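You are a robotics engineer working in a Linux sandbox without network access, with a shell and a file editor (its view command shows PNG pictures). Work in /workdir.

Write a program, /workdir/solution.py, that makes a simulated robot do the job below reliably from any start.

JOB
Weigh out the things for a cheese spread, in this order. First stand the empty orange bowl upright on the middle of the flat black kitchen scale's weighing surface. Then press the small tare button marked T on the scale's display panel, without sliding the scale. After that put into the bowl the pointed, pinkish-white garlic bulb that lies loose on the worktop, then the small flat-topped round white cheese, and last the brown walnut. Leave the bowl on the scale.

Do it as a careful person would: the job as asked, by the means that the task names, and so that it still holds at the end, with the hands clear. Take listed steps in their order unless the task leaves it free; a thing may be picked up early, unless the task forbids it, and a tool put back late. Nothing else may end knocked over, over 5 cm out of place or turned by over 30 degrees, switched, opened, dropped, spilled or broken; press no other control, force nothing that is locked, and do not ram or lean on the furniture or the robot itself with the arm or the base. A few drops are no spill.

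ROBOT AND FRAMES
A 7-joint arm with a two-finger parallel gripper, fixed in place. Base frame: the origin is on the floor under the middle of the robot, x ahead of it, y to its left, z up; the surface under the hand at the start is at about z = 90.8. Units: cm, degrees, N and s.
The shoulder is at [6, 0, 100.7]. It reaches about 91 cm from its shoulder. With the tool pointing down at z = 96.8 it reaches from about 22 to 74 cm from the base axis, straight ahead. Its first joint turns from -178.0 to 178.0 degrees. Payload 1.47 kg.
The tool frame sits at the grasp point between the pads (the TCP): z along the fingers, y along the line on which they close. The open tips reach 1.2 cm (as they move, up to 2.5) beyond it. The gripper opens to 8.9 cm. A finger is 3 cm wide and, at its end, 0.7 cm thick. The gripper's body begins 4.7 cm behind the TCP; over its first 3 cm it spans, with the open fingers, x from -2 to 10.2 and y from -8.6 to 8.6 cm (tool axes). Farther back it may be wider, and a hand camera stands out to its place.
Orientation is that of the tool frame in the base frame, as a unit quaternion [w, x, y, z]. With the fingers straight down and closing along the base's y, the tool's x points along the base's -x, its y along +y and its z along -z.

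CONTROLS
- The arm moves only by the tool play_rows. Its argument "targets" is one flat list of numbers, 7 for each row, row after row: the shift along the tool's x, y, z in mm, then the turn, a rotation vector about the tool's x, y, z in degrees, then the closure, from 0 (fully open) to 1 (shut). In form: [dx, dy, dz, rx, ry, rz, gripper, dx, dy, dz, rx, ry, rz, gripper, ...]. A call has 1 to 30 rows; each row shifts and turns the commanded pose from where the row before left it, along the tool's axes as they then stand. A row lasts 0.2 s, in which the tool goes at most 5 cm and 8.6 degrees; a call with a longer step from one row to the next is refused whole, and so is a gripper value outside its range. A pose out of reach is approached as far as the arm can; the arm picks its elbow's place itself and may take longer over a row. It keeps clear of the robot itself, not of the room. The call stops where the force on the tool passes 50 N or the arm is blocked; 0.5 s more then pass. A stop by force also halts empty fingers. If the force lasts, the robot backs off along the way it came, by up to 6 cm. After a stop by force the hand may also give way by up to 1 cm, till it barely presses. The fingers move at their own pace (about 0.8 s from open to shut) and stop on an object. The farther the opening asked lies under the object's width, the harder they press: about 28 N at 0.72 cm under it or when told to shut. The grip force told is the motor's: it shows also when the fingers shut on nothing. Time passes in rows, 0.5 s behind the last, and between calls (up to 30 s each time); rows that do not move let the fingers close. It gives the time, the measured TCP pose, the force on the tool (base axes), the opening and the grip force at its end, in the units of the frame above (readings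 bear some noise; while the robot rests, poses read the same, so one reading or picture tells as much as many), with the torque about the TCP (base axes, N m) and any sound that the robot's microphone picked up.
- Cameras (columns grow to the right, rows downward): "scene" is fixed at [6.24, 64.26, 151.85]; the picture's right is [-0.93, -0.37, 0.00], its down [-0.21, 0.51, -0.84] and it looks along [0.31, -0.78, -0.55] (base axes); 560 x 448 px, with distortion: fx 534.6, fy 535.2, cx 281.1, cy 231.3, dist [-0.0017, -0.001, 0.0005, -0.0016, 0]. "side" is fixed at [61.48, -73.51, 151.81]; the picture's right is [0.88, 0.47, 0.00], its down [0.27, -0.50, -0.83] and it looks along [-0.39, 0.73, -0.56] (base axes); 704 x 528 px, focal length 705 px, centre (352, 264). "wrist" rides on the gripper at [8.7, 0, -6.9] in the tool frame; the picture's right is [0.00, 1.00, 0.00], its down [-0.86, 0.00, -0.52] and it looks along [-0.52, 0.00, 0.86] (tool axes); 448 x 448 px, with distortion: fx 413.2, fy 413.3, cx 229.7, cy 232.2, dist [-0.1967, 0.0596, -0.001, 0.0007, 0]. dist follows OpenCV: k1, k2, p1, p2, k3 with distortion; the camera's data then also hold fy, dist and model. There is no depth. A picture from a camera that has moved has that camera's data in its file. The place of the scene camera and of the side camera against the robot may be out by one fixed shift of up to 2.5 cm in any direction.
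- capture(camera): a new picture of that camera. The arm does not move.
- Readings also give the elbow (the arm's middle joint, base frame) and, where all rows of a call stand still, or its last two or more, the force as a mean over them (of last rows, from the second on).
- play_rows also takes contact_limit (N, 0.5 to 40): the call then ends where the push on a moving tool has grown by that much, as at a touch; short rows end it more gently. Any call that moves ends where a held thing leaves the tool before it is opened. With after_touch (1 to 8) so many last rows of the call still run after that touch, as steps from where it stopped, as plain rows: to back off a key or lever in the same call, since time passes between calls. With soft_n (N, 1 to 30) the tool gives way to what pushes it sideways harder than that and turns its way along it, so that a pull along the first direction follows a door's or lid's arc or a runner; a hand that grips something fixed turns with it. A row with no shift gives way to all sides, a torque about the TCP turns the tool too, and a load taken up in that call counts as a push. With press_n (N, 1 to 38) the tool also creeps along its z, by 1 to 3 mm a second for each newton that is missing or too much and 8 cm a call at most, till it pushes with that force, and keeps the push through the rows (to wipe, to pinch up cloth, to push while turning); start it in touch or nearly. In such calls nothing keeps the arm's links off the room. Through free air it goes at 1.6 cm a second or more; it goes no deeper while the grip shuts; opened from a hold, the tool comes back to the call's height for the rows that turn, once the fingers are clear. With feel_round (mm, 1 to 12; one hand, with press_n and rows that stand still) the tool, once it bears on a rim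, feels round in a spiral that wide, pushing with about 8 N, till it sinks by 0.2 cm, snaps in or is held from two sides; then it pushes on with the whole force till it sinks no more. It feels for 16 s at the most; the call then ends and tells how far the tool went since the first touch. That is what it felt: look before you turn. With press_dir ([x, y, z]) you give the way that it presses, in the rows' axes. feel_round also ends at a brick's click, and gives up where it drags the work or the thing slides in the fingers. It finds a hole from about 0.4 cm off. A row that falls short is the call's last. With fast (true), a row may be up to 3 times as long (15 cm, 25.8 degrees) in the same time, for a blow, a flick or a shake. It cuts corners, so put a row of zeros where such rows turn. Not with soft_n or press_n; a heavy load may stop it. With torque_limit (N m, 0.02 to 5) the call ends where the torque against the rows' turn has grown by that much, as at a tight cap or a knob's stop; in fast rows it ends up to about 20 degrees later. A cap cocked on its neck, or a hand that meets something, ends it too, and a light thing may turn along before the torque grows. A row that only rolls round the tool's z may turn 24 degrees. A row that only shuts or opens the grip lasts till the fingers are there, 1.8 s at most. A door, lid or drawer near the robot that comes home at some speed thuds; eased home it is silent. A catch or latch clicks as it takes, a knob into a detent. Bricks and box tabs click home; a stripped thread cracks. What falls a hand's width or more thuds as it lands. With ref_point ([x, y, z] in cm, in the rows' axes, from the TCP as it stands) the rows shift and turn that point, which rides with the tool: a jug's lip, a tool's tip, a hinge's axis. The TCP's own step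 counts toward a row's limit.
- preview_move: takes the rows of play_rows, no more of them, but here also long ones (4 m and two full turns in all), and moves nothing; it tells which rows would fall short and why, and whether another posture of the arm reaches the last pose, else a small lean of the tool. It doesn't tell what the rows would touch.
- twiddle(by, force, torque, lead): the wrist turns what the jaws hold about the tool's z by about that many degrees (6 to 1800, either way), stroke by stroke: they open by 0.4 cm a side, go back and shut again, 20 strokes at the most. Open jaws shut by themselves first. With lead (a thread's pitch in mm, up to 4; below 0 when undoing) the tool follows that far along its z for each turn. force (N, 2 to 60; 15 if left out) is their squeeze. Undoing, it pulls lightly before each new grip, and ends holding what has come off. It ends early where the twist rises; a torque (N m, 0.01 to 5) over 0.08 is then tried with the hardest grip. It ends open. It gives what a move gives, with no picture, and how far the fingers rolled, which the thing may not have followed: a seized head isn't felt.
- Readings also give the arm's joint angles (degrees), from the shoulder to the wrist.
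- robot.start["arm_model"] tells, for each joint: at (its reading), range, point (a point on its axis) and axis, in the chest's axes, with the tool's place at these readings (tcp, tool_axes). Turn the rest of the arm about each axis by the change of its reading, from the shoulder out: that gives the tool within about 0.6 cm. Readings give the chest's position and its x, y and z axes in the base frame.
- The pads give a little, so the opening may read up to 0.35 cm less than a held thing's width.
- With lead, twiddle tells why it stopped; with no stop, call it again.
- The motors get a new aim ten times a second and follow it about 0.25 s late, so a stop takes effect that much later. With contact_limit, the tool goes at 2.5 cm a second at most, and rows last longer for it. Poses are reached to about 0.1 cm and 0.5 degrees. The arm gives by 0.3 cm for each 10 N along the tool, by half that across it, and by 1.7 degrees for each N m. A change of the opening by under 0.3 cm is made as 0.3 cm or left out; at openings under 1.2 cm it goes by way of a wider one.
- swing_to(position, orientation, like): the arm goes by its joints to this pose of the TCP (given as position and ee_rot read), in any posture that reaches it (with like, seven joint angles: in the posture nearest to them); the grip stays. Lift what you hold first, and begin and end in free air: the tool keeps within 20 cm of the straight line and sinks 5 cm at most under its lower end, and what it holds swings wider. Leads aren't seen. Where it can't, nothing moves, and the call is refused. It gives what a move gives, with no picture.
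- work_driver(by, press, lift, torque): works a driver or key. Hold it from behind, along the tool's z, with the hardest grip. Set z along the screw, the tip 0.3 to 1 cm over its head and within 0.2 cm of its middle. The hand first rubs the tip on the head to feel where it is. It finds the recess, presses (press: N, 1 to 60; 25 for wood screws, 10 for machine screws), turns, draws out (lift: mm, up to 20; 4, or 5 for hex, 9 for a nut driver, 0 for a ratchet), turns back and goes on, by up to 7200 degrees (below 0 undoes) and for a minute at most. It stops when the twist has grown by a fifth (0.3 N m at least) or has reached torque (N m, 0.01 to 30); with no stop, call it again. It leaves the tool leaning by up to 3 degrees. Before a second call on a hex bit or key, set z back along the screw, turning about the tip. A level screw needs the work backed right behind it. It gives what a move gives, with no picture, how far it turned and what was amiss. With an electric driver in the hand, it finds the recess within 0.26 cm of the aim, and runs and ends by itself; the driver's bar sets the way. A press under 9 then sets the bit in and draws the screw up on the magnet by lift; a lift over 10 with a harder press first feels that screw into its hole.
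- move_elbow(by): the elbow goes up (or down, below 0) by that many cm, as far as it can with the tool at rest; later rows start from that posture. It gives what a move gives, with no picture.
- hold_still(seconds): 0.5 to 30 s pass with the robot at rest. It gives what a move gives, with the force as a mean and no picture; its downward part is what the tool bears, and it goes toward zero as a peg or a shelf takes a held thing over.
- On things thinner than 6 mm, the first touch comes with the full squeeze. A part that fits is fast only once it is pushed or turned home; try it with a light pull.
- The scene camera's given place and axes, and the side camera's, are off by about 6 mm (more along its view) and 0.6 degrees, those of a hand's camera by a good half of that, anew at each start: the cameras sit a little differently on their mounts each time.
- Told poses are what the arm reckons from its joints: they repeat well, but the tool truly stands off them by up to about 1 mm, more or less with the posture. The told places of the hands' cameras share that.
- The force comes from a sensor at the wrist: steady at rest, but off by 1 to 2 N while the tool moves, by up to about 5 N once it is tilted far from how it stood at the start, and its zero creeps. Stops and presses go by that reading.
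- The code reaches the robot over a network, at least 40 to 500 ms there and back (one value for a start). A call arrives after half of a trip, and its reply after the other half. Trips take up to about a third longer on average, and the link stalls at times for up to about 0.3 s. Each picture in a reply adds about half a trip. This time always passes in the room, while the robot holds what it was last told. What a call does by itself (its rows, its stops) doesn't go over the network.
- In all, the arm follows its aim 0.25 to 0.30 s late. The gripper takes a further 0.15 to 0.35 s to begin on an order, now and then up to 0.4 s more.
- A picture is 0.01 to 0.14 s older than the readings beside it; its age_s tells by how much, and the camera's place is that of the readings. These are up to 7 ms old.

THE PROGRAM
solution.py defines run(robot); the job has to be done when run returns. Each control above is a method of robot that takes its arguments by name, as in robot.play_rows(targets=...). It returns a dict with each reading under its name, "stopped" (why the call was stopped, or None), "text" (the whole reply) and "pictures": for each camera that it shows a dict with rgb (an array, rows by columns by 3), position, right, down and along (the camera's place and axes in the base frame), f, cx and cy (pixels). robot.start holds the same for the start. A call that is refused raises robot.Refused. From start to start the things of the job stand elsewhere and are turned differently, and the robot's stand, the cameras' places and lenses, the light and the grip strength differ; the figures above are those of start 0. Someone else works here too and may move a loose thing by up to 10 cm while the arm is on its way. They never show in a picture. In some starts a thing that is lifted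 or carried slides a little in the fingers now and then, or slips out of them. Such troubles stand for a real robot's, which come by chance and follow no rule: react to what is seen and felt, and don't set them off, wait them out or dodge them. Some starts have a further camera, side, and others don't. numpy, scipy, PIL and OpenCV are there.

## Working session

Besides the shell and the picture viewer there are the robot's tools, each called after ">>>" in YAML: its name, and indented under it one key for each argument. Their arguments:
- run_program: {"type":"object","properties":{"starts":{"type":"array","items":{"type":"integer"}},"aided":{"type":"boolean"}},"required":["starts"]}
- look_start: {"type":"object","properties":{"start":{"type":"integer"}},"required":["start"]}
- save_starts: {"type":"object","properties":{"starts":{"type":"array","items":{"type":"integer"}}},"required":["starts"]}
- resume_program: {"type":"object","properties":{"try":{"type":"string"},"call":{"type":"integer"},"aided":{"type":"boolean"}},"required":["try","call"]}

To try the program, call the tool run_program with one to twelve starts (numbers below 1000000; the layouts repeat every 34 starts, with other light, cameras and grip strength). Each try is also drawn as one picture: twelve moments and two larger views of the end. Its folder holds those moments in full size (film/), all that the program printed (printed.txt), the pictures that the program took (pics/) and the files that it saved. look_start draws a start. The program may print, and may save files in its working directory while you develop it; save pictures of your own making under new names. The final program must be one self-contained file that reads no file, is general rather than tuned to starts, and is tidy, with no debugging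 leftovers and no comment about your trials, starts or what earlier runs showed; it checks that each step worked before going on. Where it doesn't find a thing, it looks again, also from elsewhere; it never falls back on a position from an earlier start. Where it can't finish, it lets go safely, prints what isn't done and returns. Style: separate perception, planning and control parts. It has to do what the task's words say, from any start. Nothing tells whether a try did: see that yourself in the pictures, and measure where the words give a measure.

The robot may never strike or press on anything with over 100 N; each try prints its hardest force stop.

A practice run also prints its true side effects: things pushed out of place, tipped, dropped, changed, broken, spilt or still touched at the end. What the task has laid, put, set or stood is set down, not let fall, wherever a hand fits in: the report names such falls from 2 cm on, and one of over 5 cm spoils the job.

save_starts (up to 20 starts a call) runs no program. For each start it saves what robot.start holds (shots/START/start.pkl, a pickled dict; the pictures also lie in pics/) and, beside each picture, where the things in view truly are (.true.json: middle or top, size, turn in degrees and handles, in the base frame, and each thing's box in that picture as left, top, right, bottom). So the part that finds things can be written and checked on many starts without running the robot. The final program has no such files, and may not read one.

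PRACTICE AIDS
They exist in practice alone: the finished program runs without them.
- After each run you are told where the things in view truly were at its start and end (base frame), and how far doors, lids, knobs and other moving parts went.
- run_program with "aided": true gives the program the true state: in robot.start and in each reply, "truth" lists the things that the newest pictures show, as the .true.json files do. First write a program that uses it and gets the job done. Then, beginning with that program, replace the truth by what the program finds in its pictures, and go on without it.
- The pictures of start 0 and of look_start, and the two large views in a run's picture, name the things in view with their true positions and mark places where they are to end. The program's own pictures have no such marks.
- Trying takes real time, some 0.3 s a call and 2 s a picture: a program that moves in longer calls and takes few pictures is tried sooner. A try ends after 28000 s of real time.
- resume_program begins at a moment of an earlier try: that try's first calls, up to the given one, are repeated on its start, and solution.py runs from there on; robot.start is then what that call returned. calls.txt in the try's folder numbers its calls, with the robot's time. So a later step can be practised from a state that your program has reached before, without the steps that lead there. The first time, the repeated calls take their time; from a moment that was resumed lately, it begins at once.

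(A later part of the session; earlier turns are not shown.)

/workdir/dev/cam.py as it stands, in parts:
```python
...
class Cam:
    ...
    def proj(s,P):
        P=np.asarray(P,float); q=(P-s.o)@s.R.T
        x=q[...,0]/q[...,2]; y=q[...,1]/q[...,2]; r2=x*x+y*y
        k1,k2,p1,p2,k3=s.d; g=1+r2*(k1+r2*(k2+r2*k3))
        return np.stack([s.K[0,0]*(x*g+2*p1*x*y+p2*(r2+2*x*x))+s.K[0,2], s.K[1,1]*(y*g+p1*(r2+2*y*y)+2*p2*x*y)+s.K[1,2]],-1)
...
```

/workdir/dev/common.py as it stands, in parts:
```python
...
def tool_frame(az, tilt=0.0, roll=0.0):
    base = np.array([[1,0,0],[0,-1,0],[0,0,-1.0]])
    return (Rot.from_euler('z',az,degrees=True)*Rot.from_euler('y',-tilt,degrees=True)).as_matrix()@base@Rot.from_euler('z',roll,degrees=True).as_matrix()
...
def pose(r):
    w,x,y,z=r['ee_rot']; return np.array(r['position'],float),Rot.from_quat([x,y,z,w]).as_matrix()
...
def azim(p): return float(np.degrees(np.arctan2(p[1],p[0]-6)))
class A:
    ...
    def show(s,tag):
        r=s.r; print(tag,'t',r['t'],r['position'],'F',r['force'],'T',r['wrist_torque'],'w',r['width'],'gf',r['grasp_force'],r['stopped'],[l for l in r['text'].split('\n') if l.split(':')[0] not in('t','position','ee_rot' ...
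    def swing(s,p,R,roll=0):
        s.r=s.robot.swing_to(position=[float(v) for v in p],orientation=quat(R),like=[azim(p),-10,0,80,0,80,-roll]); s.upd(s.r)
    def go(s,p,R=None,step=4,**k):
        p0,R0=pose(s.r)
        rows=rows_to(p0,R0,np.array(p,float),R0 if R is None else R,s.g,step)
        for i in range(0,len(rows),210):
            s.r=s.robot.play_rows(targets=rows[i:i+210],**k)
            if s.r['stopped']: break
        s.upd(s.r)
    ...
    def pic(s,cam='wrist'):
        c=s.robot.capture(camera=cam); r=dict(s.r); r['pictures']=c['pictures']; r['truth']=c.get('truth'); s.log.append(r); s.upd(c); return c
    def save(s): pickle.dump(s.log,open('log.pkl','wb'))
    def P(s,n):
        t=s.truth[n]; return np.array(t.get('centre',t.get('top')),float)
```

View /workdir/dev/m1.png

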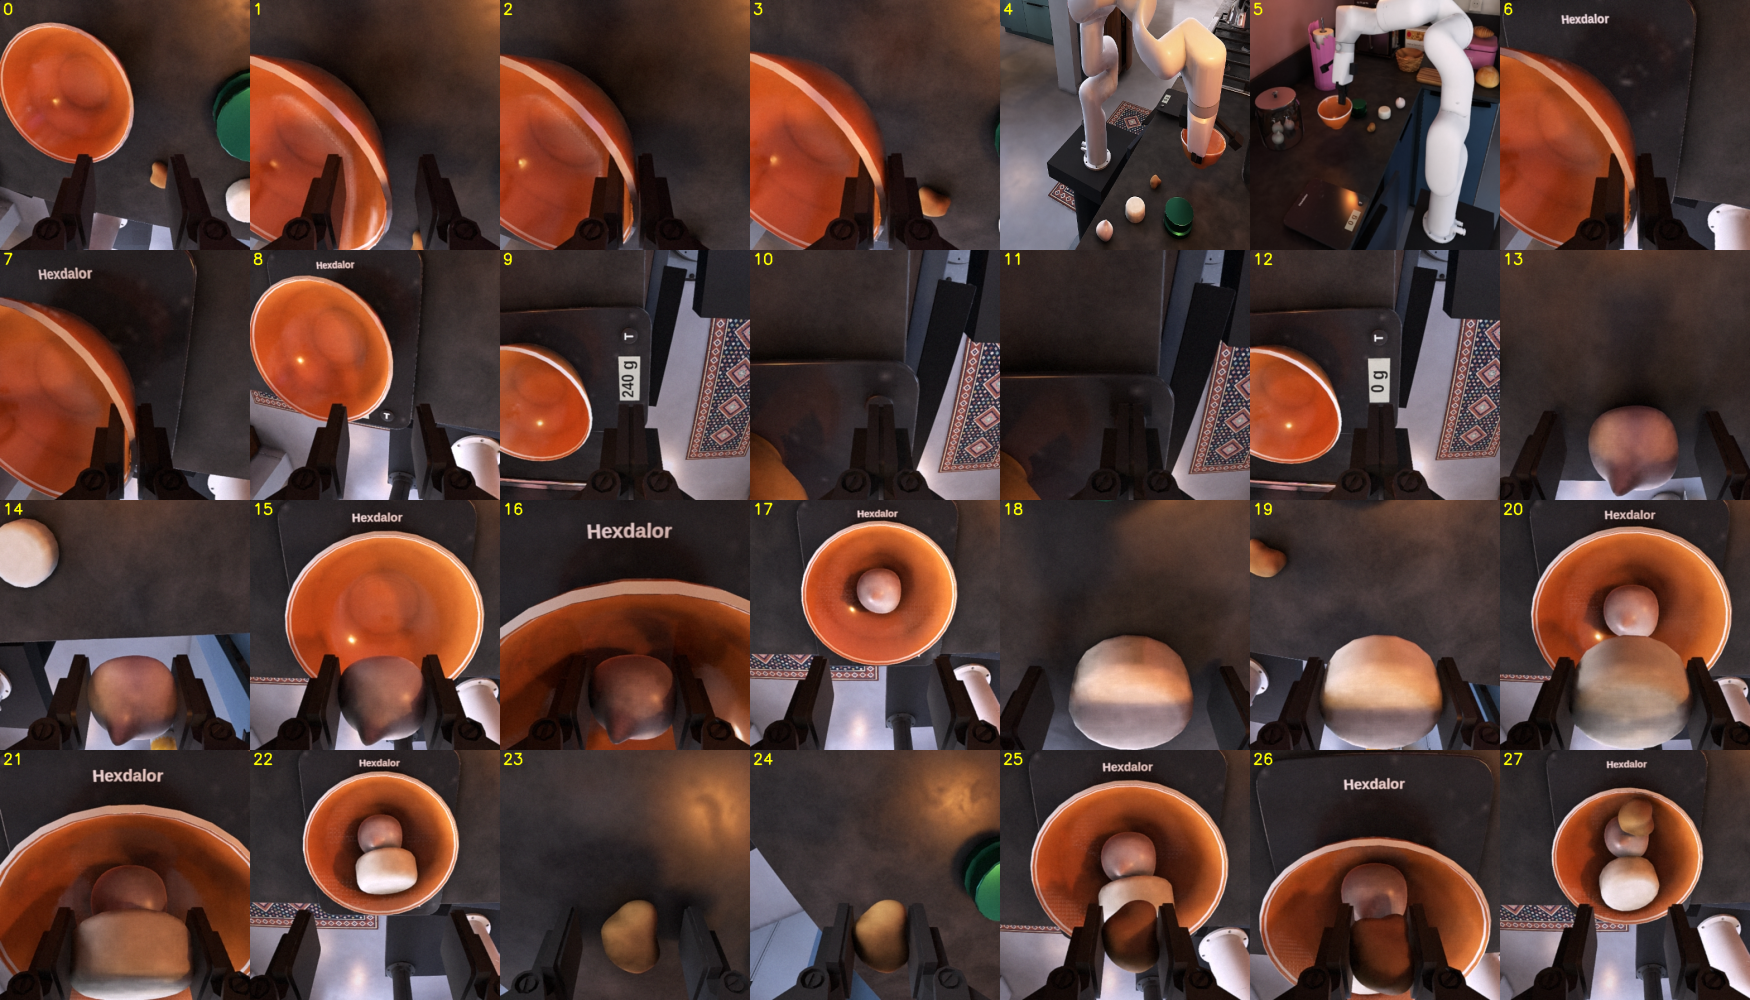

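```bash
cd /workdir; sed -i 's/0,80,-roll\]/0,80,roll]/' dev/common.py; cat > dev/e4.py <<'E'
Z=np.array([0,0,1.0])
def at(az,r,z): return np.array([6+r*np.cos(np.radians(az)),r*np.sin(np.radians(az)),z])
def over(a,target,h,tilt,roll=0):
    az=azim(target); R=tool_frame(az-roll,tilt,0)
    p=np.array(target)+Z*h-R@np.array([8.7,0,-6.9])
    try:
        a.go(p,R); a.pic()
        if np.linalg.norm(pose(a.r)[0]-p)>0.5: a.show('short')
    except a.robot.Refused as e: print('refused',e)
def run(robot):
    a=A(robot); a.log.append(robot.start)
    azs=list(range(-50,95,12))
    for i,az in enumerate(azs):
        r,tilt=((34,40),(48,50))[i%2]
        try: a.swing(at(az,r,129),tool_frame(az,tilt)); a.pic()
        except robot.Refused as e: print('refused',az,e)
    print(a.r['t'],a.r['joint angles'])
    s=a.P('kitchen scale pan'); s=(s*2+a.P('kitchen scale tare button'))/3
    a.swing(at(azim(s),40,125),tool_frame(azim(s),20))
    for roll,tilt in ((0,25),(80,10),(-80,10)): over(a,s,32,tilt,roll)
    for n in ('cereal bowl','garlic','goat cheese','walnut'):
        c=a.P(n); c[2]=s[2]
        over(a,c,30,float(np.clip((np.hypot(c[0]-6,c[1])-20)*1.2,8,31)))
    print(a.r['t'])
    a.save()
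E
cat dev/common.py dev/e4.py > solution.py
```

```text
(no output)
```

>>> run_program:
  starts: [1,2,3,6,7,14]
  aided: true

```text
start 1: the program ran to its end; ended at 56 s after 39 calls; force stops 0; side effects: none; picture: runs/007_start1/film.png
truly, at the start (base frame, cm): cereal bowl middle [45.1, 16.6, 94.5], turned -171.0 degrees; kitchen scale pan top [28.5, 42.5, 92.8], turned -50.0 degrees; kitchen scale tare button middle [24.1, 31.6, 92.9], slid to -0.0 (shut 0.0, open 0.2); garlic middle [69.9, 3.0, 93.3], turned -128.0 degrees; goat cheese middle [53.8, -8.0, 92.5], turned 7.0 degrees; walnut middle [53.0, 6.4, 92.2], turned 21.0 degrees; kitchen scale middle [27.2, 41.3, 91.9], turned -50.0 degrees
truly, at the end (base frame, cm): cereal bowl middle [45.1, 16.6, 94.5], turned -171.0 degrees; kitchen scale pan top [28.5, 42.5, 92.8], turned -50.0 degrees; kitchen scale tare button middle [24.1, 31.6, 92.9], slid to -0.0 (shut 0.0, open 0.2); garlic middle [69.9, 3.0, 93.3], turned -128.0 degrees; goat cheese middle [53.8, -8.0, 92.5], turned 7.0 degrees; walnut middle [53.0, 6.4, 92.2], turned 21.0 degrees; herb tin middle [67.5, 12.5, 93.3], turned -140.0 degrees; kitchen roll middle [91.2, 18.3, 103.5], turned -140.0 degrees
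truly, parts that move: kitchen scale tare button slides from 0 (shut) to 2 (open) mm: -0 at the start, -0 to -0 on the way, -0 at the end
refused -50 it found no way there; nothing moved
refused -26 it found no way there; nothing moved
27.4 [96.2, -46.5, -1.0, 117.8, -1.7, 68.6, 1.2]
55.6

start 2: the program ran to its end; ended at 47 s after 39 calls; force stops 0; side effects: none; picture: runs/007_start2/film.png
truly, at the start (base frame, cm): cereal bowl middle [30.5, 26.6, 94.3], turned 148.0 degrees; kitchen scale pan top [23.3, 61.4, 92.6], turned -42.0 degrees; kitchen scale tare button middle [20.4, 50.0, 92.7], slid to -0.0 (shut 0.0, open 0.2); garlic middle [23.2, 38.2, 93.1], turned -40.0 degrees; goat cheese middle [52.2, 11.4, 92.3], turned -98.0 degrees; walnut middle [50.9, 25.4, 91.9], turned -37.0 degrees
truly, at the end (base frame, cm): cereal bowl middle [30.5, 26.6, 94.3], turned 148.0 degrees; kitchen scale pan top [23.3, 61.4, 92.6], turned -42.0 degrees; kitchen scale tare button middle [20.4, 50.0, 92.7], slid to -0.0 (shut 0.0, open 0.2); garlic middle [23.2, 38.2, 93.1], turned -40.0 degrees; goat cheese middle [52.2, 11.4, 92.3], turned -98.0 degrees; walnut middle [50.9, 25.4, 91.9], turned -37.0 degrees; kitchen scale middle [22.1, 60.0, 91.7], turned -42.0 degrees; wooden spoon middle [32.9, 79.4, 107.2], turned -132.0 degrees; utensil pot middle [36.5, 80.5, 98.8], turned -132.0 degrees; garlic jar lid middle [52.1, 60.5, 106.4], turned -132.0 degrees; garlic middle [49.4, 62.6, 93.4], turned 75.0 degrees; garlic jar middle [52.1, 60.5, 97.8], turned -132.0 degrees; garlic middle [55.7, 62.4, 93.2], turned 8.0 degrees
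truly, parts that move: kitchen scale tare button slides from 0 (shut) to 2 (open) mm: -0 at the start, -0 to -0 on the way, -0 at the end
refused -50 it found no way there; nothing moved
refused -26 it found no way there; nothing moved
28.1 [96.0, -46.5, -0.7, 117.8, -1.7, 68.5, 1.4]
short t 40.4 [17.37, 57.88, 116.31] F [-0.2, 0.2, 0.2] T [-0.02, -0.03, -0.01] w 8.88 gf 0.0 None ['out of reach, approached as far as the arm can: row 4 (row 4: joint 4 at its end (1 is at the shoulder); short by 0.4 cm and 4.0 degrees)']
short t 41.9 [17.46, 57.83, 116.46] F [0.1, -0.1, -0.2] T [0.03, 0.01, 0.0] w 8.88 gf 0.0 None ['out of reach, approached as far as the arm can: row 1 (row 1: joint 4 at its end (1 is at the shoulder); short by 3.6 cm and 3.0 degrees)']
short t 43.4 [17.5, 57.78, 116.37] F [-0.1, -0.1, -0.1] T [0.02, -0.03, 0.0] w 8.88 gf 0.2 None ['out of reach, approached as far as the arm can: row 1 (row 1: joint 4 at its end (1 is at the shoulder); short by 3.4 cm and 7.0 degrees)']
short t 44.9 [17.65, 57.6, 116.49] F [-0.3, 0.0, 0.1] T [0.01, -0.05, -0.01] w 8.88 gf 0.0 None ['out of reach, approached as far as the arm can: row 1 (row 1: joint 4 at its end (1 is at the shoulder); short by 3.6 cm and 1.0 degrees)']
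short t 46.4 [17.8, 57.53, 116.51] F [-0.1, 0.4, 0.0] T [-0.06, -0.02, -0.01] w 8.88 gf 0.1 None ['out of reach, approached as far as the arm can: row 1 (row 1: joint 4 at its end (1 is at the shoulder); short by 3.6 cm and 2.0 degrees)']
46.4

start 3: the program ran to its end; ended at 65 s after 39 calls; force stops 0; side effects: none; picture: runs/007_start3/film.png
truly, at the start (base frame, cm): cereal bowl middle [26.4, 43.6, 95.4], turned 157.0 degrees; kitchen scale pan top [19.3, 66.1, 93.7], turned -46.0 degrees; kitchen scale tare button middle [15.6, 54.9, 93.8], slid to -0.0 (shut 0.0, open 0.2); garlic middle [38.5, 30.4, 94.2], turned -41.0 degrees; goat cheese middle [67.8, 8.1, 93.4], turned 61.0 degrees; walnut middle [58.2, 27.3, 93.0], turned 144.0 degrees
truly, at the end (base frame, cm): cereal bowl middle [26.4, 43.6, 95.4], turned 157.0 degrees; kitchen scale pan top [19.3, 66.1, 93.7], turned -46.0 degrees; kitchen scale tare button middle [15.6, 54.9, 93.8], slid to -0.0 (shut 0.0, open 0.2); garlic middle [38.5, 30.4, 94.2], turned -41.0 degrees; goat cheese middle [67.8, 8.1, 93.4], turned 61.0 degrees; walnut middle [58.2, 27.3, 93.0], turned 144.0 degrees; herb tin middle [60.3, 38.8, 94.2], turned -136.0 degrees; garlic jar lid middle [59.2, 63.7, 107.5], turned -136.0 degrees; garlic middle [63.4, 61.1, 94.2], turned -59.0 degrees; kitchen roll middle [94.4, 35.1, 104.3], turned -136.0 degrees; garlic jar middle [59.2, 63.7, 98.9], turned -136.0 degrees; kitchen roll holder middle [94.4, 35.1, 106.6], turned -136.0 degrees; garlic middle [56.7, 66.1, 94.5], turned 70.0 degrees
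truly, parts that move: kitchen scale tare button slides from 0 (shut) to 2 (open) mm: -0 at the start, -0 to -0 on the way, -0 at the end; cooker timer knob turns from 0 (shut) to 300 (open) degrees: 0 at the start, 0 to 0 on the way, 0 at the end
refused -50 it found no way there; nothing moved
refused -26 it found no way there; nothing moved
35.4 [95.8, -46.5, -0.8, 117.7, -1.4, 68.8, 1.3]
short t 46.3 [12.15, 61.31, 117.03] F [0.2, -0.5, 0.1] T [0.07, 0.05, 0.0] w 8.9 gf 0.0 None ['out of reach, approached as far as the arm can: row 9 (row 9: the arm is stretched; short by 0.4 cm and 3.0 degrees)']
short t 50.9 [21.79, 60.11, 117.18] F [0.2, -0.1, -0.3] T [0.02, 0.03, -0.01] w 8.9 gf 0.0 None ['out of reach, approached as far as the arm can: row 14 (row 14: the arm is stretched; short by 0.4 cm and 4.0 degrees)']
64.4

start 6: the program ran to its end; ended at 48 s after 39 calls; force stops 0; side effects: none; picture: runs/007_start6/film.png
truly, at the start (base frame, cm): cereal bowl middle [37.3, 31.5, 94.5], turned -55.0 degrees; kitchen scale pan top [27.7, 49.5, 92.8], turned -50.0 degrees; kitchen scale tare button middle [23.3, 38.6, 92.9], slid to -0.0 (shut 0.0, open 0.2); garlic middle [48.5, 36.0, 93.3], turned 128.0 degrees; goat cheese middle [64.6, 7.0, 92.5], turned 130.0 degrees; walnut middle [43.3, 11.0, 92.1], turned -115.0 degrees; kitchen scale middle [26.4, 48.4, 91.9], turned -50.0 degrees; garlic jar lid middle [60.2, 53.2, 106.6], turned -140.0 degrees
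truly, at the end (base frame, cm): cereal bowl middle [37.3, 31.5, 94.5], turned -55.0 degrees; kitchen scale pan top [27.7, 49.5, 92.8], turned -50.0 degrees; kitchen scale tare button middle [23.3, 38.6, 92.9], slid to -0.0 (shut 0.0, open 0.2); garlic middle [48.5, 36.0, 93.3], turned 128.0 degrees; goat cheese middle [64.6, 7.0, 92.5], turned 130.0 degrees; walnut middle [43.3, 11.0, 92.1], turned -115.0 degrees; herb tin middle [66.8, 19.7, 93.3], turned -140.0 degrees
truly, parts that move: kitchen scale tare button slides from 0 (shut) to 2 (open) mm: -0 at the start, -0 to -0 on the way, -0 at the end
refused -50 it found no way there; nothing moved
refused -26 it found no way there; nothing moved
23.5 [96.1, -46.9, -1.0, 118.1, -1.3, 68.5, 1.2]
47.5

start 7: the program ran to its end; ended at 43 s after 39 calls; force stops 0; side effects: none; picture: runs/007_start7/film.png
truly, at the start (base frame, cm): cereal bowl middle [20.4, 47.1, 95.3], turned 84.0 degrees; kitchen scale pan top [10.8, 64.8, 93.6], turned -43.0 degrees; kitchen scale tare button middle [7.7, 53.4, 93.7], slid to -0.0 (shut 0.0, open 0.2); garlic middle [38.0, 23.7, 94.1], turned -161.0 degrees; goat cheese middle [67.9, 19.0, 93.3], turned 169.0 degrees; walnut middle [37.3, 49.9, 93.0], turned 76.0 degrees
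truly, at the end (base frame, cm): cereal bowl middle [20.4, 47.1, 95.3], turned 84.0 degrees; kitchen scale pan top [10.8, 64.8, 93.6], turned -43.0 degrees; kitchen scale tare button middle [7.7, 53.4, 93.7], slid to -0.0 (shut 0.0, open 0.2); garlic middle [38.0, 23.7, 94.1], turned -161.0 degrees; goat cheese middle [67.9, 19.0, 93.3], turned 169.0 degrees; walnut middle [37.3, 49.9, 93.0], turned 76.0 degrees; garlic jar lid middle [48.0, 67.0, 107.4], turned -133.0 degrees; herb tin middle [53.0, 39.5, 94.1], turned -133.0 degrees; garlic jar middle [48.0, 67.0, 98.8], turned -133.0 degrees; garlic middle [52.3, 64.5, 94.2], turned -57.0 degrees; garlic middle [45.3, 69.2, 94.4], turned 73.0 degrees; garlic middle [51.7, 68.9, 94.3], turned 6.0 degrees; kitchen scale middle [9.6, 63.5, 92.7], turned -43.0 degrees; wooden spoon middle [29.2, 86.5, 108.2], turned -134.0 degrees; short spatula middle [36.2, 87.8, 105.4], turned -134.0 degrees; utensil pot middle [32.9, 87.5, 99.8], turned -133.0 degrees
truly, parts that move: kitchen scale tare button slides from 0 (shut) to 2 (open) mm: -0 at the start, -0 to -0 on the way, -0 at the end; cooker timer knob turns from 0 (shut) to 300 (open) degrees: 0 at the start, 0 to 0 on the way, 0 at the end
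refused -50 it found no way there; nothing moved
refused -26 it found no way there; nothing moved
21.1 [96.0, -46.9, -0.8, 118.1, -1.6, 68.4, 1.1]
short t 27.2 [3.08, 59.6, 117.12] F [0.1, -0.1, 0.3] T [0.01, 0.03, 0.01] w 8.88 gf 0.1 None ['out of reach, approached as far as the arm can: row 11 (row 11: the arm is stretched; short by 0.9 cm and 7.0 degrees)']
short t 31.8 [15.56, 59.06, 117.18] F [0.1, -0.1, 0.0] T [0.01, 0.03, 0.01] w 8.88 gf 0.2 None ['out of reach, approached as far as the arm can: row 19 (row 19: the arm is stretched; short by 0.7 cm and 8.0 degrees)']
43.1

start 14: the program ran to its end; ended at 49 s after 39 calls; force stops 0; side effects: none; picture: runs/007_start14/film.png
truly, at the start (base frame, cm): cereal bowl middle [44.8, 29.8, 94.0], turned 103.0 degrees; kitchen scale pan top [20.0, 46.2, 92.3], turned -46.0 degrees; kitchen scale tare button middle [16.5, 35.0, 92.4], slid to -0.0 (shut 0.0, open 0.2); garlic middle [29.1, 14.7, 92.8], turned 33.0 degrees; goat cheese middle [67.0, 4.5, 92.0], turned 26.0 degrees; walnut middle [38.4, 11.6, 91.6], turned 135.0 degrees; herb tin middle [61.3, 19.3, 92.8], turned -136.0 degrees
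truly, at the end (base frame, cm): cereal bowl middle [44.8, 29.8, 94.0], turned 103.0 degrees; kitchen scale pan top [20.0, 46.2, 92.3], turned -46.0 degrees; kitchen scale tare button middle [16.5, 35.0, 92.4], slid to -0.0 (shut 0.0, open 0.2); garlic middle [29.1, 14.7, 92.8], turned 33.0 degrees; goat cheese middle [67.0, 4.5, 92.0], turned 26.0 degrees; walnut middle [38.4, 11.6, 91.6], turned 135.0 degrees; herb tin middle [61.3, 19.3, 92.8], turned -136.0 degrees; kitchen scale middle [18.8, 44.9, 91.4], turned -46.0 degrees
truly, parts that move: kitchen scale tare button slides from 0 (shut) to 2 (open) mm: -0 at the start, -0 to -0 on the way, -0 at the end
refused -50 it found no way there; nothing moved
refused -26 it found no way there; nothing moved
22.3 [96.0, -46.6, -0.8, 117.9, -1.5, 68.6, 1.3]
48.3
```

```bash
cd /workdir; cat > dev/mvs.py <<'E'
import sys; sys.path.insert(0,'dev')
from cam import *; import pickle,time,glob
from scipy.spatial import cKDTree
N=224; F=195.0
KS=np.array([[F,0,N/2],[0,F,N/2],[0,0,1.]])
def prep(c):
    mx,my=cv2.initUndistortRectifyMap(c.K,c.d,None,KS,(N,N),cv2.CV_32FC1)
    g=cv2.GaussianBlur(np.sqrt(c.rgb.astype(np.float32).mean(2)),(0,0),1.2)
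    valid=np.ones(g.shape,np.float32); valid[:3]=0;valid[-3:]=0;valid[:,:3]=0;valid[:,-3:]=0
    valid[292:,:98]=0; valid[292:,362:]=0
    g=cv2.remap(g,mx,my,cv2.INTER_LINEAR,borderMode=cv2.BORDER_REPLICATE); v=cv2.remap(valid,mx,my,cv2.INTER_NEAREST)
    gx=cv2.Sobel(g,cv2.CV_32F,1,0,scale=1/8); gy=cv2.Sobel(g,cv2.CV_32F,0,1,scale=1/8)
    return g-g.mean(),cv2.erode(v,np.ones((5,5))),np.hypot(gx,gy)
def H(c,z):
    return KS@c.R@np.array([[1,0,-c.o[0]],[0,1,-c.o[1]],[0,0,z-c.o[2]]])
def box(a): return cv2.blur(a,(9,9))
def sweep(cams,pre,i,z0):
    c=cams[i]; g,v,gm=pre[i]
    nb=[j for j in np.argsort([np.linalg.norm(k.o-c.o) for k in cams])[1:5]]
    zs=c.o[2]-1/np.linspace(1/150,1/(c.o[2]-z0-26),130)
    m=box(g); sd=np.sqrt(np.maximum(box(g*g)-m*m,0)+0.004)
    sel=(gm>0.09)&(v>0)
    S=np.zeros((len(zs),sel.sum()),np.float32)
    for k,z in enumerate(zs):
        Hi=np.linalg.inv(H(c,z)); sc=[]
        for j in nb:
            M=H(cams[j],z)@Hi
            w=cv2.warpPerspective(pre[j][0],M,(N,N),flags=cv2.INTER_LINEAR|cv2.WARP_INVERSE_MAP,borderMode=cv2.BORDER_REPLICATE)
            ok=cv2.warpPerspective(pre[j][1],M,(N,N),flags=cv2.INTER_NEAREST|cv2.WARP_INVERSE_MAP)[sel]
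            mw=box(w)[sel]; sw=np.sqrt(np.maximum(box(w*w)[sel]-mw*mw,0)+0.004)
            n=(box(w*g)[sel]-mw*m[sel])/(sw*sd[sel])*np.minimum(1,2*np.minimum(sw/sd[sel],sd[sel]/sw))
            sc.append(ok*(n-0.55))
        S[k]=np.maximum(np.array(sc),-0.25).sum(0)
    b=S.argmax(0); best=S.max(0)
    far=np.abs(np.arange(len(zs))[:,None]-b)>5
    second=np.where(far,S,-9).max(0)
    good=(best>0.45)&(best-second>0.15)
    vv,uu=np.nonzero(sel); d=np.c_[(uu-N/2)/F,(vv-N/2)/F,np.ones(len(uu))]@c.R
    P=c.o+d*((zs[b]-c.o[2])/d[:,2])[:,None]
    return P[good]
out=[]
for f in sorted(glob.glob(sys.argv[1]+'/log.pkl')):
    log=pickle.load(open(f,'rb'))
    th={}
    for r in log:
        for t in r['truth'] or []: th.setdefault((t['name'],tuple(np.round(t.get('centre',t.get('top'))))),t)
    z0=[t for t in th.values() if t['name']=='cereal bowl'][0]['foot_top_z'][0]
    cams=[Cam(r['pictures']['wrist']) for r in log[1:-7]]
    t0=time.time(); pre=[prep(c) for c in cams]
    Ps=[sweep(cams,pre,i,z0) for i in range(len(cams))]
    Ps=[P[P[:,2]>z0+0.8] for P in Ps]
    keep=[]
    for i,P in enumerate(Ps):
        n=sum((cKDTree(Q).query(P)[0]<0.8).astype(int) for j,Q in enumerate(Ps) if j!=i and len(Q))
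        keep.append(P[n>=1])
    P=np.vstack(keep); print(f,len(P),time.time()-t0)
    im=np.zeros((600,600,3),np.uint8)
    def px(x,y): return (int((100-y)*4),int((115-x)*4))
    P=P[np.argsort(P[:,2])]
    col=cv2.applyColorMap(np.clip((P[:,2]-z0)/24*255,0,255).astype(np.uint8)[:,None],cv2.COLORMAP_JET)[:,0]
    for p,cc in zip(P,col): cv2.circle(im,px(p[0],p[1]),1,tuple(int(a) for a in cc),-1)
    for t in th.values():
        if 'size' in t and 'centre' in t: cv2.circle(im,px(*t['centre'][:2]),int(t['size'][0]*2),(255,255,255),1)
    cv2.circle(im,px(6,0),5,(0,255,0),-1)
    out.append(im[:480])
while len(out)%3: out.append(out[0]*0)
cv2.imwrite('dev/m1.png',np.vstack([np.hstack(out[i:i+3]) for i in range(0,len(out),3)]))
E
python3 dev/mvs.py 'runs/007_*'
```

```text
runs/007_start1/log.pkl 33354 5.42755389213562
runs/007_start14/log.pkl 35440 5.6795654296875
runs/007_start2/log.pkl 29499 5.501394748687744
runs/007_start3/log.pkl 32406 5.660316228866577
runs/007_start6/log.pkl 37025 5.522126197814941
runs/007_start7/log.pkl 35981 6.730892896652222
```

View /workdir/dev/m1.png

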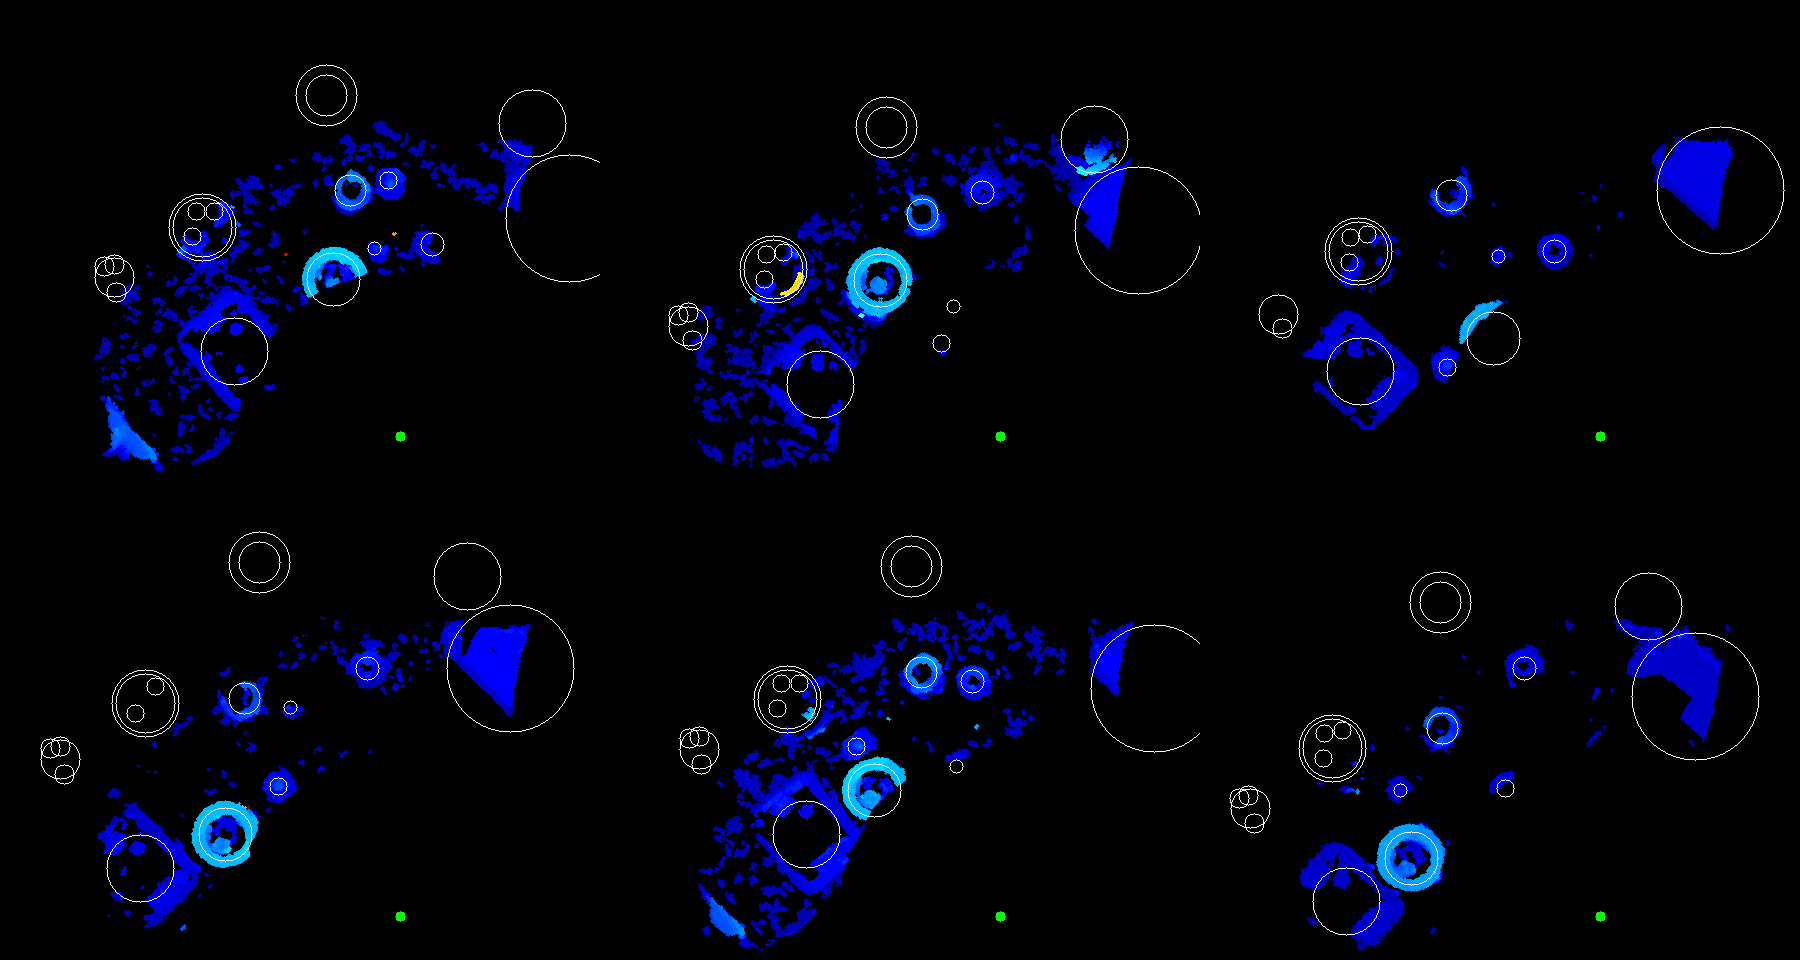

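```bash
cd /workdir; cat > dev/hand.py <<'E'
import sys; sys.path.insert(0,'dev')
from cam import *; from common import *
ims=[]
for s,cam in ((2,'side'),(6,'scene'),(7,'scene'),(1,'scene'),(19,'side'),(4,'scene')):
    d=pickle.load(open(f'shots/{s}/start.pkl','rb')); c=Cam(d['pictures'][cam]); p,R=pose(d)
    uv=c.proj(p+R@[2,0,-9]); k=c.K[0,0]/np.linalg.norm(p-c.o); S=13/k
    M=np.array([[S,0,230-S*uv[0]],[0,S,230-S*uv[1]]])
    im=cv2.warpAffine(c.rgb,M,(460,460),flags=cv2.INTER_CUBIC); im=(255*(im/255.)**0.75).astype(np.uint8)
    def L(a,b,col):
        q=c.proj(p+np.array([a,b],float)@R.T)@M[:,:2].T+M[:,2]; cv2.line(im,tuple(q[0].astype(int)),tuple(q[1].astype(int)),col,1)
    for z in (-4.7,-7.7):
        L([-2,-8.6,z],[-2,8.6,z],(0,255,0));L([10.2,-8.6,z],[10.2,8.6,z],(255,0,0));L([-2,8.6,z],[10.2,8.6,z],(0,255,0));L([-2,-8.6,z],[10.2,-8.6,z],(0,255,0))
    L([0,0,1.2],[0,0,-25],(0,255,255)); L([0,-4.45,0],[0,4.45,0],(0,255,255))
    ims.append(im[...,::-1])
cv2.imwrite('dev/m1.png',np.vstack([np.hstack(ims[:3]),np.hstack(ims[3:])]))
E
python3 dev/hand.py
```

```text
(no output)
```

View /workdir/dev/m1.png

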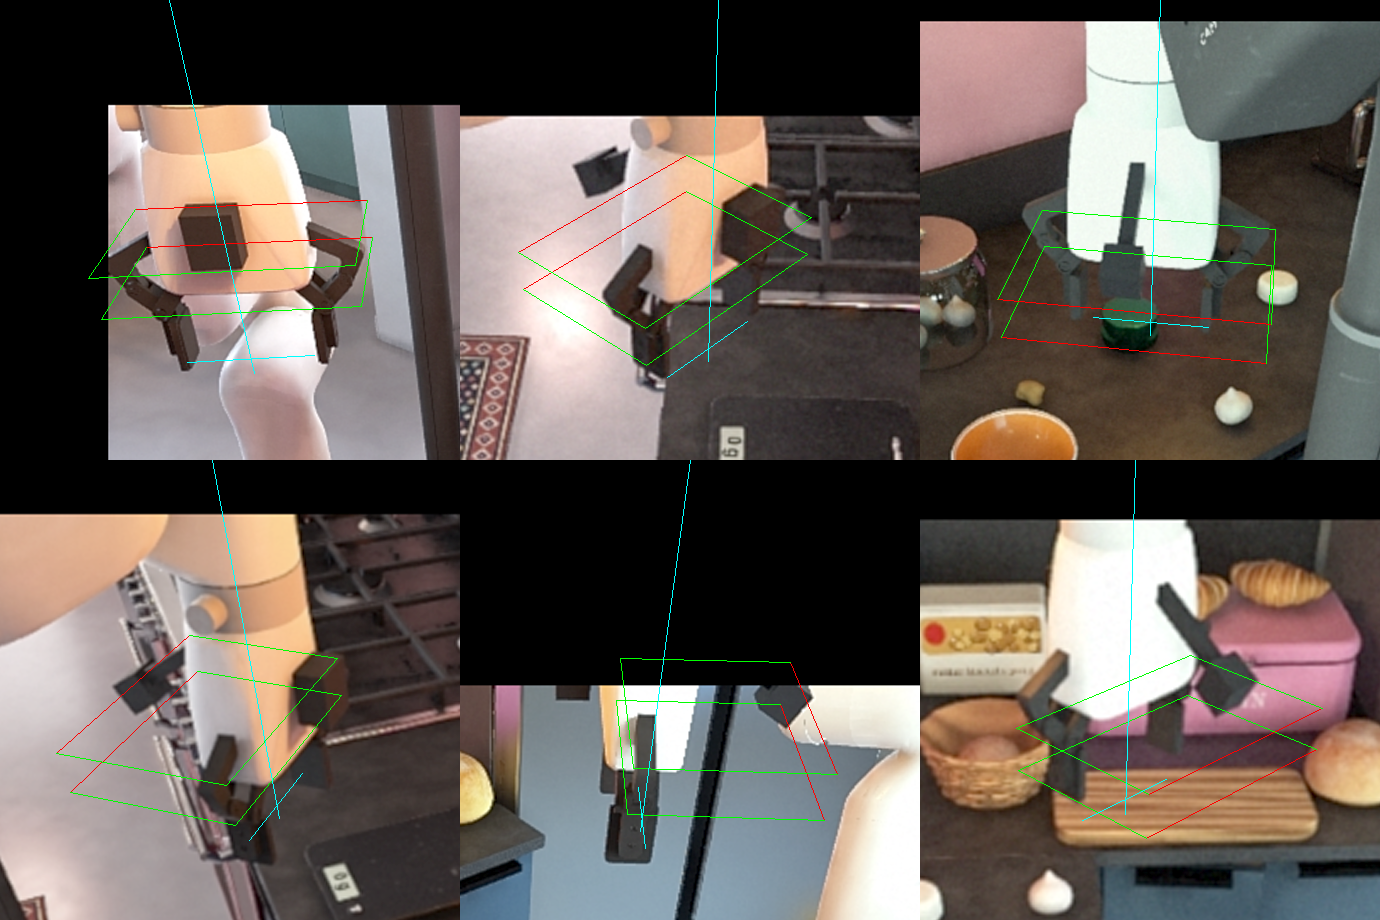

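```bash
cd /workdir; cat > dev/e5.py <<'E'
Z=np.array([0,0,1.0])
def at(az,r,z): return np.array([6+r*np.cos(np.radians(az)),r*np.sin(np.radians(az)),z])
def view(a,target,dist,tilt,roll=0):
    az=azim(target); R=tool_frame(az,tilt,roll)
    p=np.array(target)-R@np.array([-0.45,0,0.89])*dist-R@np.array([8.7,0,-6.9])
    a.go(p,R); a.pic()
    if np.linalg.norm(pose(a.r)[0]-p)>0.5: a.show('short')
def run(robot):
    a=A(robot); a.log.append(robot.start)
    def sw(az,r,tilt,z):
        try: a.swing(at(az,r,z),tool_frame(az,tilt))
        except robot.Refused as e:
            print('refused',az,r,e); a.go(at(az,r,z),tool_frame(az,tilt)); a.show('rows')
        a.pic()
    for az in (85,58,31,4,-23,-50): sw(az,39,25,128)
    for i,az in enumerate(range(-45,96,10)): sw(az,46+2.5*(-1)**i,55,131)
    s=a.P('kitchen scale pan'); s=(s*2+a.P('kitchen scale tare button'))/3
    t=float(np.clip((np.hypot(s[0]-6,s[1])-35)*1.2,5,35))
    a.swing(at(azim(s),40,125),tool_frame(azim(s),20))
    for roll,tilt,d in ((0,31,33),(80,t,32),(0,t,24),(-80,t,32)): view(a,s,d,tilt,roll)
    for n in ('cereal bowl','garlic','goat cheese','walnut'):
        c=a.P(n); c[2]=s[2]
        view(a,c,31,float(np.clip((np.hypot(c[0]-6,c[1])-20)*1.0,8,45)))
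    print(a.r['t'])
    a.save()
E
cat dev/common.py dev/e5.py > solution.py
```

```text
(no output)
```

>>> run_program:
  starts: [12,19,27,31,33,32]
  aided: true

```text
start 12: the program ran to its end; ended at 66 s after 59 calls; force stops 0; side effects: none; picture: runs/008_start12/film.png
truly, at the start (base frame, cm): cereal bowl middle [54.9, 5.5, 94.9], turned -175.0 degrees; kitchen scale pan top [55.3, 22.2, 93.2], turned -90.0 degrees; kitchen scale tare button middle [44.9, 16.7, 93.3], slid to -0.0 (shut 0.0, open 0.2); garlic middle [40.1, -0.9, 93.7], turned 108.0 degrees; goat cheese middle [45.7, -35.1, 92.9], turned 101.0 degrees; walnut middle [53.2, -16.4, 92.5], turned 20.0 degrees
truly, at the end (base frame, cm): cereal bowl middle [54.9, 5.5, 94.9], turned -175.0 degrees; kitchen scale pan top [55.3, 22.2, 93.2], turned -90.0 degrees; kitchen scale tare button middle [44.9, 16.7, 93.3], slid to -0.0 (shut 0.0, open 0.2); garlic middle [40.1, -0.9, 93.7], turned 108.0 degrees; goat cheese middle [45.7, -35.1, 92.9], turned 101.0 degrees; walnut middle [53.2, -16.4, 92.5], turned 20.0 degrees; herb tin middle [66.0, -25.8, 93.7], turned -180.0 degrees; garlic jar lid middle [82.5, 8.6, 107.0], turned -180.0 degrees; kitchen scale middle [53.5, 22.2, 92.3], turned -90.0 degrees
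truly, parts that move: kitchen scale tare button slides from 0 (shut) to 2 (open) mm: -0 at the start, -0 to -0 on the way, -0 at the end
65.3

start 19: the program ran to its end; ended at 59 s after 59 calls; force stops 0; side effects: none; picture: runs/008_start19/film.png
truly, at the start (base frame, cm): cereal bowl middle [58.6, 22.8, 95.0], turned 107.0 degrees; kitchen scale pan top [38.5, 37.1, 93.3], turned -51.0 degrees; kitchen scale tare button middle [33.8, 26.3, 93.4], slid to -0.0 (shut 0.0, open 0.2); garlic middle [53.6, -1.8, 93.8], turned -168.0 degrees; goat cheese middle [66.0, -1.3, 93.0], turned -1.0 degrees; walnut middle [79.0, -4.2, 92.6], turned 128.0 degrees; kitchen scale middle [37.1, 36.0, 92.4], turned -51.0 degrees
truly, at the end (base frame, cm): cereal bowl middle [58.6, 22.8, 95.0], turned 107.0 degrees; kitchen scale pan top [38.5, 37.1, 93.3], turned -51.0 degrees; kitchen scale tare button middle [33.8, 26.3, 93.4], slid to -0.0 (shut 0.0, open 0.2); garlic middle [53.6, -1.8, 93.8], turned -168.0 degrees; goat cheese middle [66.0, -1.3, 93.0], turned -1.0 degrees; walnut middle [79.0, -4.2, 92.6], turned 128.0 degrees; herb tin middle [76.9, 6.5, 93.8], turned -141.0 degrees; kitchen roll middle [94.4, 19.9, 103.9], turned -141.0 degrees; bread basket middle [86.4, -31.5, 95.3], turned -141.0 degrees; bread roll middle [86.4, -31.5, 94.3]; kitchen roll holder middle [94.4, 19.9, 106.2], turned -141.0 degrees; air fryer timer dial middle [104.5, -22.2, 116.5], turned to 0.0 degrees (shut 0.0, open 270.0); bread board middle [62.7, -40.4, 92.4], turned -141.0 degrees
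truly, parts that move: kitchen scale tare button slides from 0 (shut) to 2 (open) mm: -0 at the start, -0 to -0 on the way, -0 at the end; air fryer timer dial turns from 0 (shut) to 270 (open) degrees: 0 at the start, 0 to 0 on the way, 0 at the end
58.8

start 27: the program ran to its end; ended at 55 s after 59 calls; force stops 0; side effects: none; picture: runs/008_start27/film.png
truly, at the start (base frame, cm): cereal bowl middle [17.3, 37.0, 95.0], turned -29.0 degrees; kitchen scale pan top [5.6, 54.5, 93.3], turned -42.0 degrees; kitchen scale tare button middle [2.8, 43.1, 93.4], slid to -0.0 (shut 0.0, open 0.2); garlic middle [37.5, 17.3, 93.8], turned -38.0 degrees; goat cheese middle [55.7, 8.5, 93.0], turned 180.0 degrees; walnut middle [23.6, 45.8, 92.7], turned 102.0 degrees; herb tin middle [48.4, 30.2, 93.8], turned -132.0 degrees; garlic jar lid middle [47.8, 53.0, 107.1], turned -132.0 degrees; garlic jar middle [47.8, 53.0, 98.5], turned -132.0 degrees
truly, at the end (base frame, cm): cereal bowl middle [17.3, 37.0, 95.0], turned -29.0 degrees; kitchen scale pan top [5.6, 54.5, 93.3], turned -42.0 degrees; kitchen scale tare button middle [2.8, 43.1, 93.4], slid to -0.0 (shut 0.0, open 0.2); garlic middle [37.5, 17.3, 93.8], turned -38.0 degrees; goat cheese middle [55.7, 8.5, 93.0], turned 180.0 degrees; walnut middle [23.6, 45.8, 92.7], turned 102.0 degrees; garlic jar lid middle [47.8, 53.0, 107.1], turned -132.0 degrees; kitchen scale middle [4.4, 53.2, 92.4], turned -42.0 degrees; wooden spoon middle [28.7, 72.0, 107.9], turned -133.0 degrees; garlic jar middle [47.8, 53.0, 98.5], turned -132.0 degrees; garlic middle [45.1, 55.2, 94.1], turned 75.0 degrees; herb tin middle [48.4, 30.2, 93.8], turned -132.0 degrees; short spatula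 middle [35.6, 73.5, 105.1], turned -132.0 degrees; utensil pot middle [32.3, 73.1, 99.5], turned -132.0 degrees; garlic middle [52.2, 50.6, 93.8], turned -55.0 degrees; long spatula middle [34.8, 75.8, 107.3], turned -132.0 degrees
truly, parts that move: kitchen scale tare button slides from 0 (shut) to 2 (open) mm: -0 at the start, -0 to -0 on the way, -0 at the end
54.8

start 31: the program ran to its end; ended at 61 s after 59 calls; force stops 0; side effects: none; picture: runs/008_start31/film.png
truly, at the start (base frame, cm): cereal bowl middle [42.4, 22.4, 93.9], turned 18.0 degrees; kitchen scale pan top [33.0, 46.7, 92.2], turned -43.0 degrees; kitchen scale tare button middle [29.9, 35.3, 92.3], slid to -0.0 (shut 0.0, open 0.2); garlic middle [75.0, 1.8, 92.7], turned 157.0 degrees; goat cheese middle [81.5, 9.9, 91.9], turned -8.0 degrees; walnut middle [59.2, 24.8, 91.5], turned 92.0 degrees; kitchen scale middle [31.7, 45.4, 91.3], turned -43.0 degrees; garlic jar lid middle [56.4, 62.0, 106.0], turned -133.0 degrees
truly, at the end (base frame, cm): cereal bowl middle [42.4, 22.4, 93.9], turned 18.0 degrees; kitchen scale pan top [33.0, 46.7, 92.2], turned -43.0 degrees; kitchen scale tare button middle [29.9, 35.3, 92.3], slid to -0.0 (shut 0.0, open 0.2); garlic middle [75.0, 1.8, 92.7], turned 157.0 degrees; goat cheese middle [81.5, 9.9, 91.9], turned -8.0 degrees; walnut middle [59.2, 24.8, 91.5], turned 92.0 degrees; herb tin middle [75.4, 21.8, 92.7], turned 47.0 degrees; kitchen scale middle [31.7, 45.4, 91.3], turned -43.0 degrees; garlic jar lid middle [56.4, 62.0, 106.0], turned -133.0 degrees; garlic middle [60.7, 59.6, 92.7], turned -56.0 degrees; garlic jar middle [56.4, 62.0, 97.4], turned -133.0 degrees
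truly, parts that move: kitchen scale tare button slides from 0 (shut) to 2 (open) mm: -0 at the start, -0 to -0 on the way, -0 at the end
61.0

start 33: the program ran to its end; ended at 73 s after 59 calls; force stops 0; side effects: none; picture: runs/008_start33/film.png
truly, at the start (base frame, cm): cereal bowl middle [41.9, 51.7, 93.9], turned -67.0 degrees; kitchen scale pan top [18.1, 63.3, 92.2], turned -43.0 degrees; kitchen scale tare button middle [15.0, 52.0, 92.4], slid to -0.0 (shut 0.0, open 0.2); garlic middle [54.9, 15.4, 92.8], turned -142.0 degrees; goat cheese middle [56.4, 28.2, 91.9], turned -75.0 degrees; walnut middle [52.4, 35.3, 91.6], turned -125.0 degrees
truly, at the end (base frame, cm): cereal bowl middle [41.9, 51.7, 93.9], turned -67.0 degrees; kitchen scale pan top [18.1, 63.3, 92.2], turned -43.0 degrees; kitchen scale tare button middle [15.0, 52.0, 92.4], slid to -0.0 (shut 0.0, open 0.2); garlic middle [54.9, 15.4, 92.8], turned -142.0 degrees; goat cheese middle [56.4, 28.2, 91.9], turned -75.0 degrees; walnut middle [52.4, 35.3, 91.6], turned -125.0 degrees; herb tin middle [60.5, 38.3, 92.7], turned 47.0 degrees; kitchen roll middle [82.9, 47.5, 102.9], turned -133.0 degrees; kitchen roll holder middle [82.9, 47.5, 105.2], turned -133.0 degrees; garlic jar lid middle [46.3, 74.2, 106.0], turned -133.0 degrees
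truly, parts that move: kitchen scale tare button slides from 0 (shut) to 2 (open) mm: -0 at the start, -0 to -0 on the way, -0 at the end
72.4

start 32: the program ran to its end; ended at 60 s after 59 calls; force stops 0; side effects: none; picture: runs/008_start32/film.png
truly, at the start (base frame, cm): cereal bowl middle [63.1, -9.6, 95.1], turned -14.0 degrees; kitchen scale pan top [61.2, 12.8, 93.4], turned -96.0 degrees; kitchen scale tare button middle [50.2, 8.5, 93.5], slid to -0.0 (shut 0.0, open 0.2); garlic middle [48.7, -21.1, 93.9], turned 140.0 degrees; goat cheese middle [54.7, -36.3, 93.1], turned 100.0 degrees; walnut middle [58.1, -24.7, 92.7], turned 116.0 degrees; kitchen scale middle [59.4, 13.0, 92.5], turned -96.0 degrees; cooker timer knob middle [46.6, 44.4, 85.2], turned to 0.0 degrees (shut 0.0, open 300.0)
truly, at the end (base frame, cm): cereal bowl middle [63.1, -9.6, 95.1], turned -14.0 degrees; kitchen scale pan top [61.2, 12.8, 93.4], turned -96.0 degrees; kitchen scale tare button middle [50.2, 8.5, 93.5], slid to -0.0 (shut 0.0, open 0.2); garlic middle [48.7, -21.1, 93.9], turned 140.0 degrees; goat cheese middle [54.7, -36.3, 93.1], turned 100.0 degrees; walnut middle [58.1, -24.7, 92.7], turned 116.0 degrees; herb tin middle [66.4, -36.1, 93.9], turned 174.0 degrees; garlic jar lid middle [85.3, -16.1, 107.2], turned 174.0 degrees; garlic jar middle [85.3, -16.1, 98.6], turned 174.0 degrees; garlic middle [85.9, -21.0, 93.9], turned -110.0 degrees; kitchen scale middle [59.4, 13.0, 92.5], turned -96.0 degrees; garlic middle [85.5, -12.6, 94.2], turned 20.0 degrees; garlic middle [89.0, -17.9, 94.0], turned -46.0 degrees
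truly, parts that move: kitchen scale tare button slides from 0 (shut) to 2 (open) mm: -0 at the start, -0 to -0 on the way, -0 at the end; cooker timer knob turns from 0 (shut) to 300 (open) degrees: 0 at the start, 0 to 0 on the way, 0 at the end
59.6
```

```bash
cd /workdir; sed -i 's/log\[1:-7\]/log[7:22]/' dev/mvs.py; python3 dev/mvs.py 'runs/008_*'
```

```text
runs/008_start12/log.pkl 56116 8.305282831192017
runs/008_start19/log.pkl 124882 9.680182218551636
runs/008_start27/log.pkl 95460 9.905673503875732
runs/008_start31/log.pkl 120526 10.35790205001831
runs/008_start32/log.pkl 122766 10.574886560440063
runs/008_start33/log.pkl 109960 10.687506198883057
```

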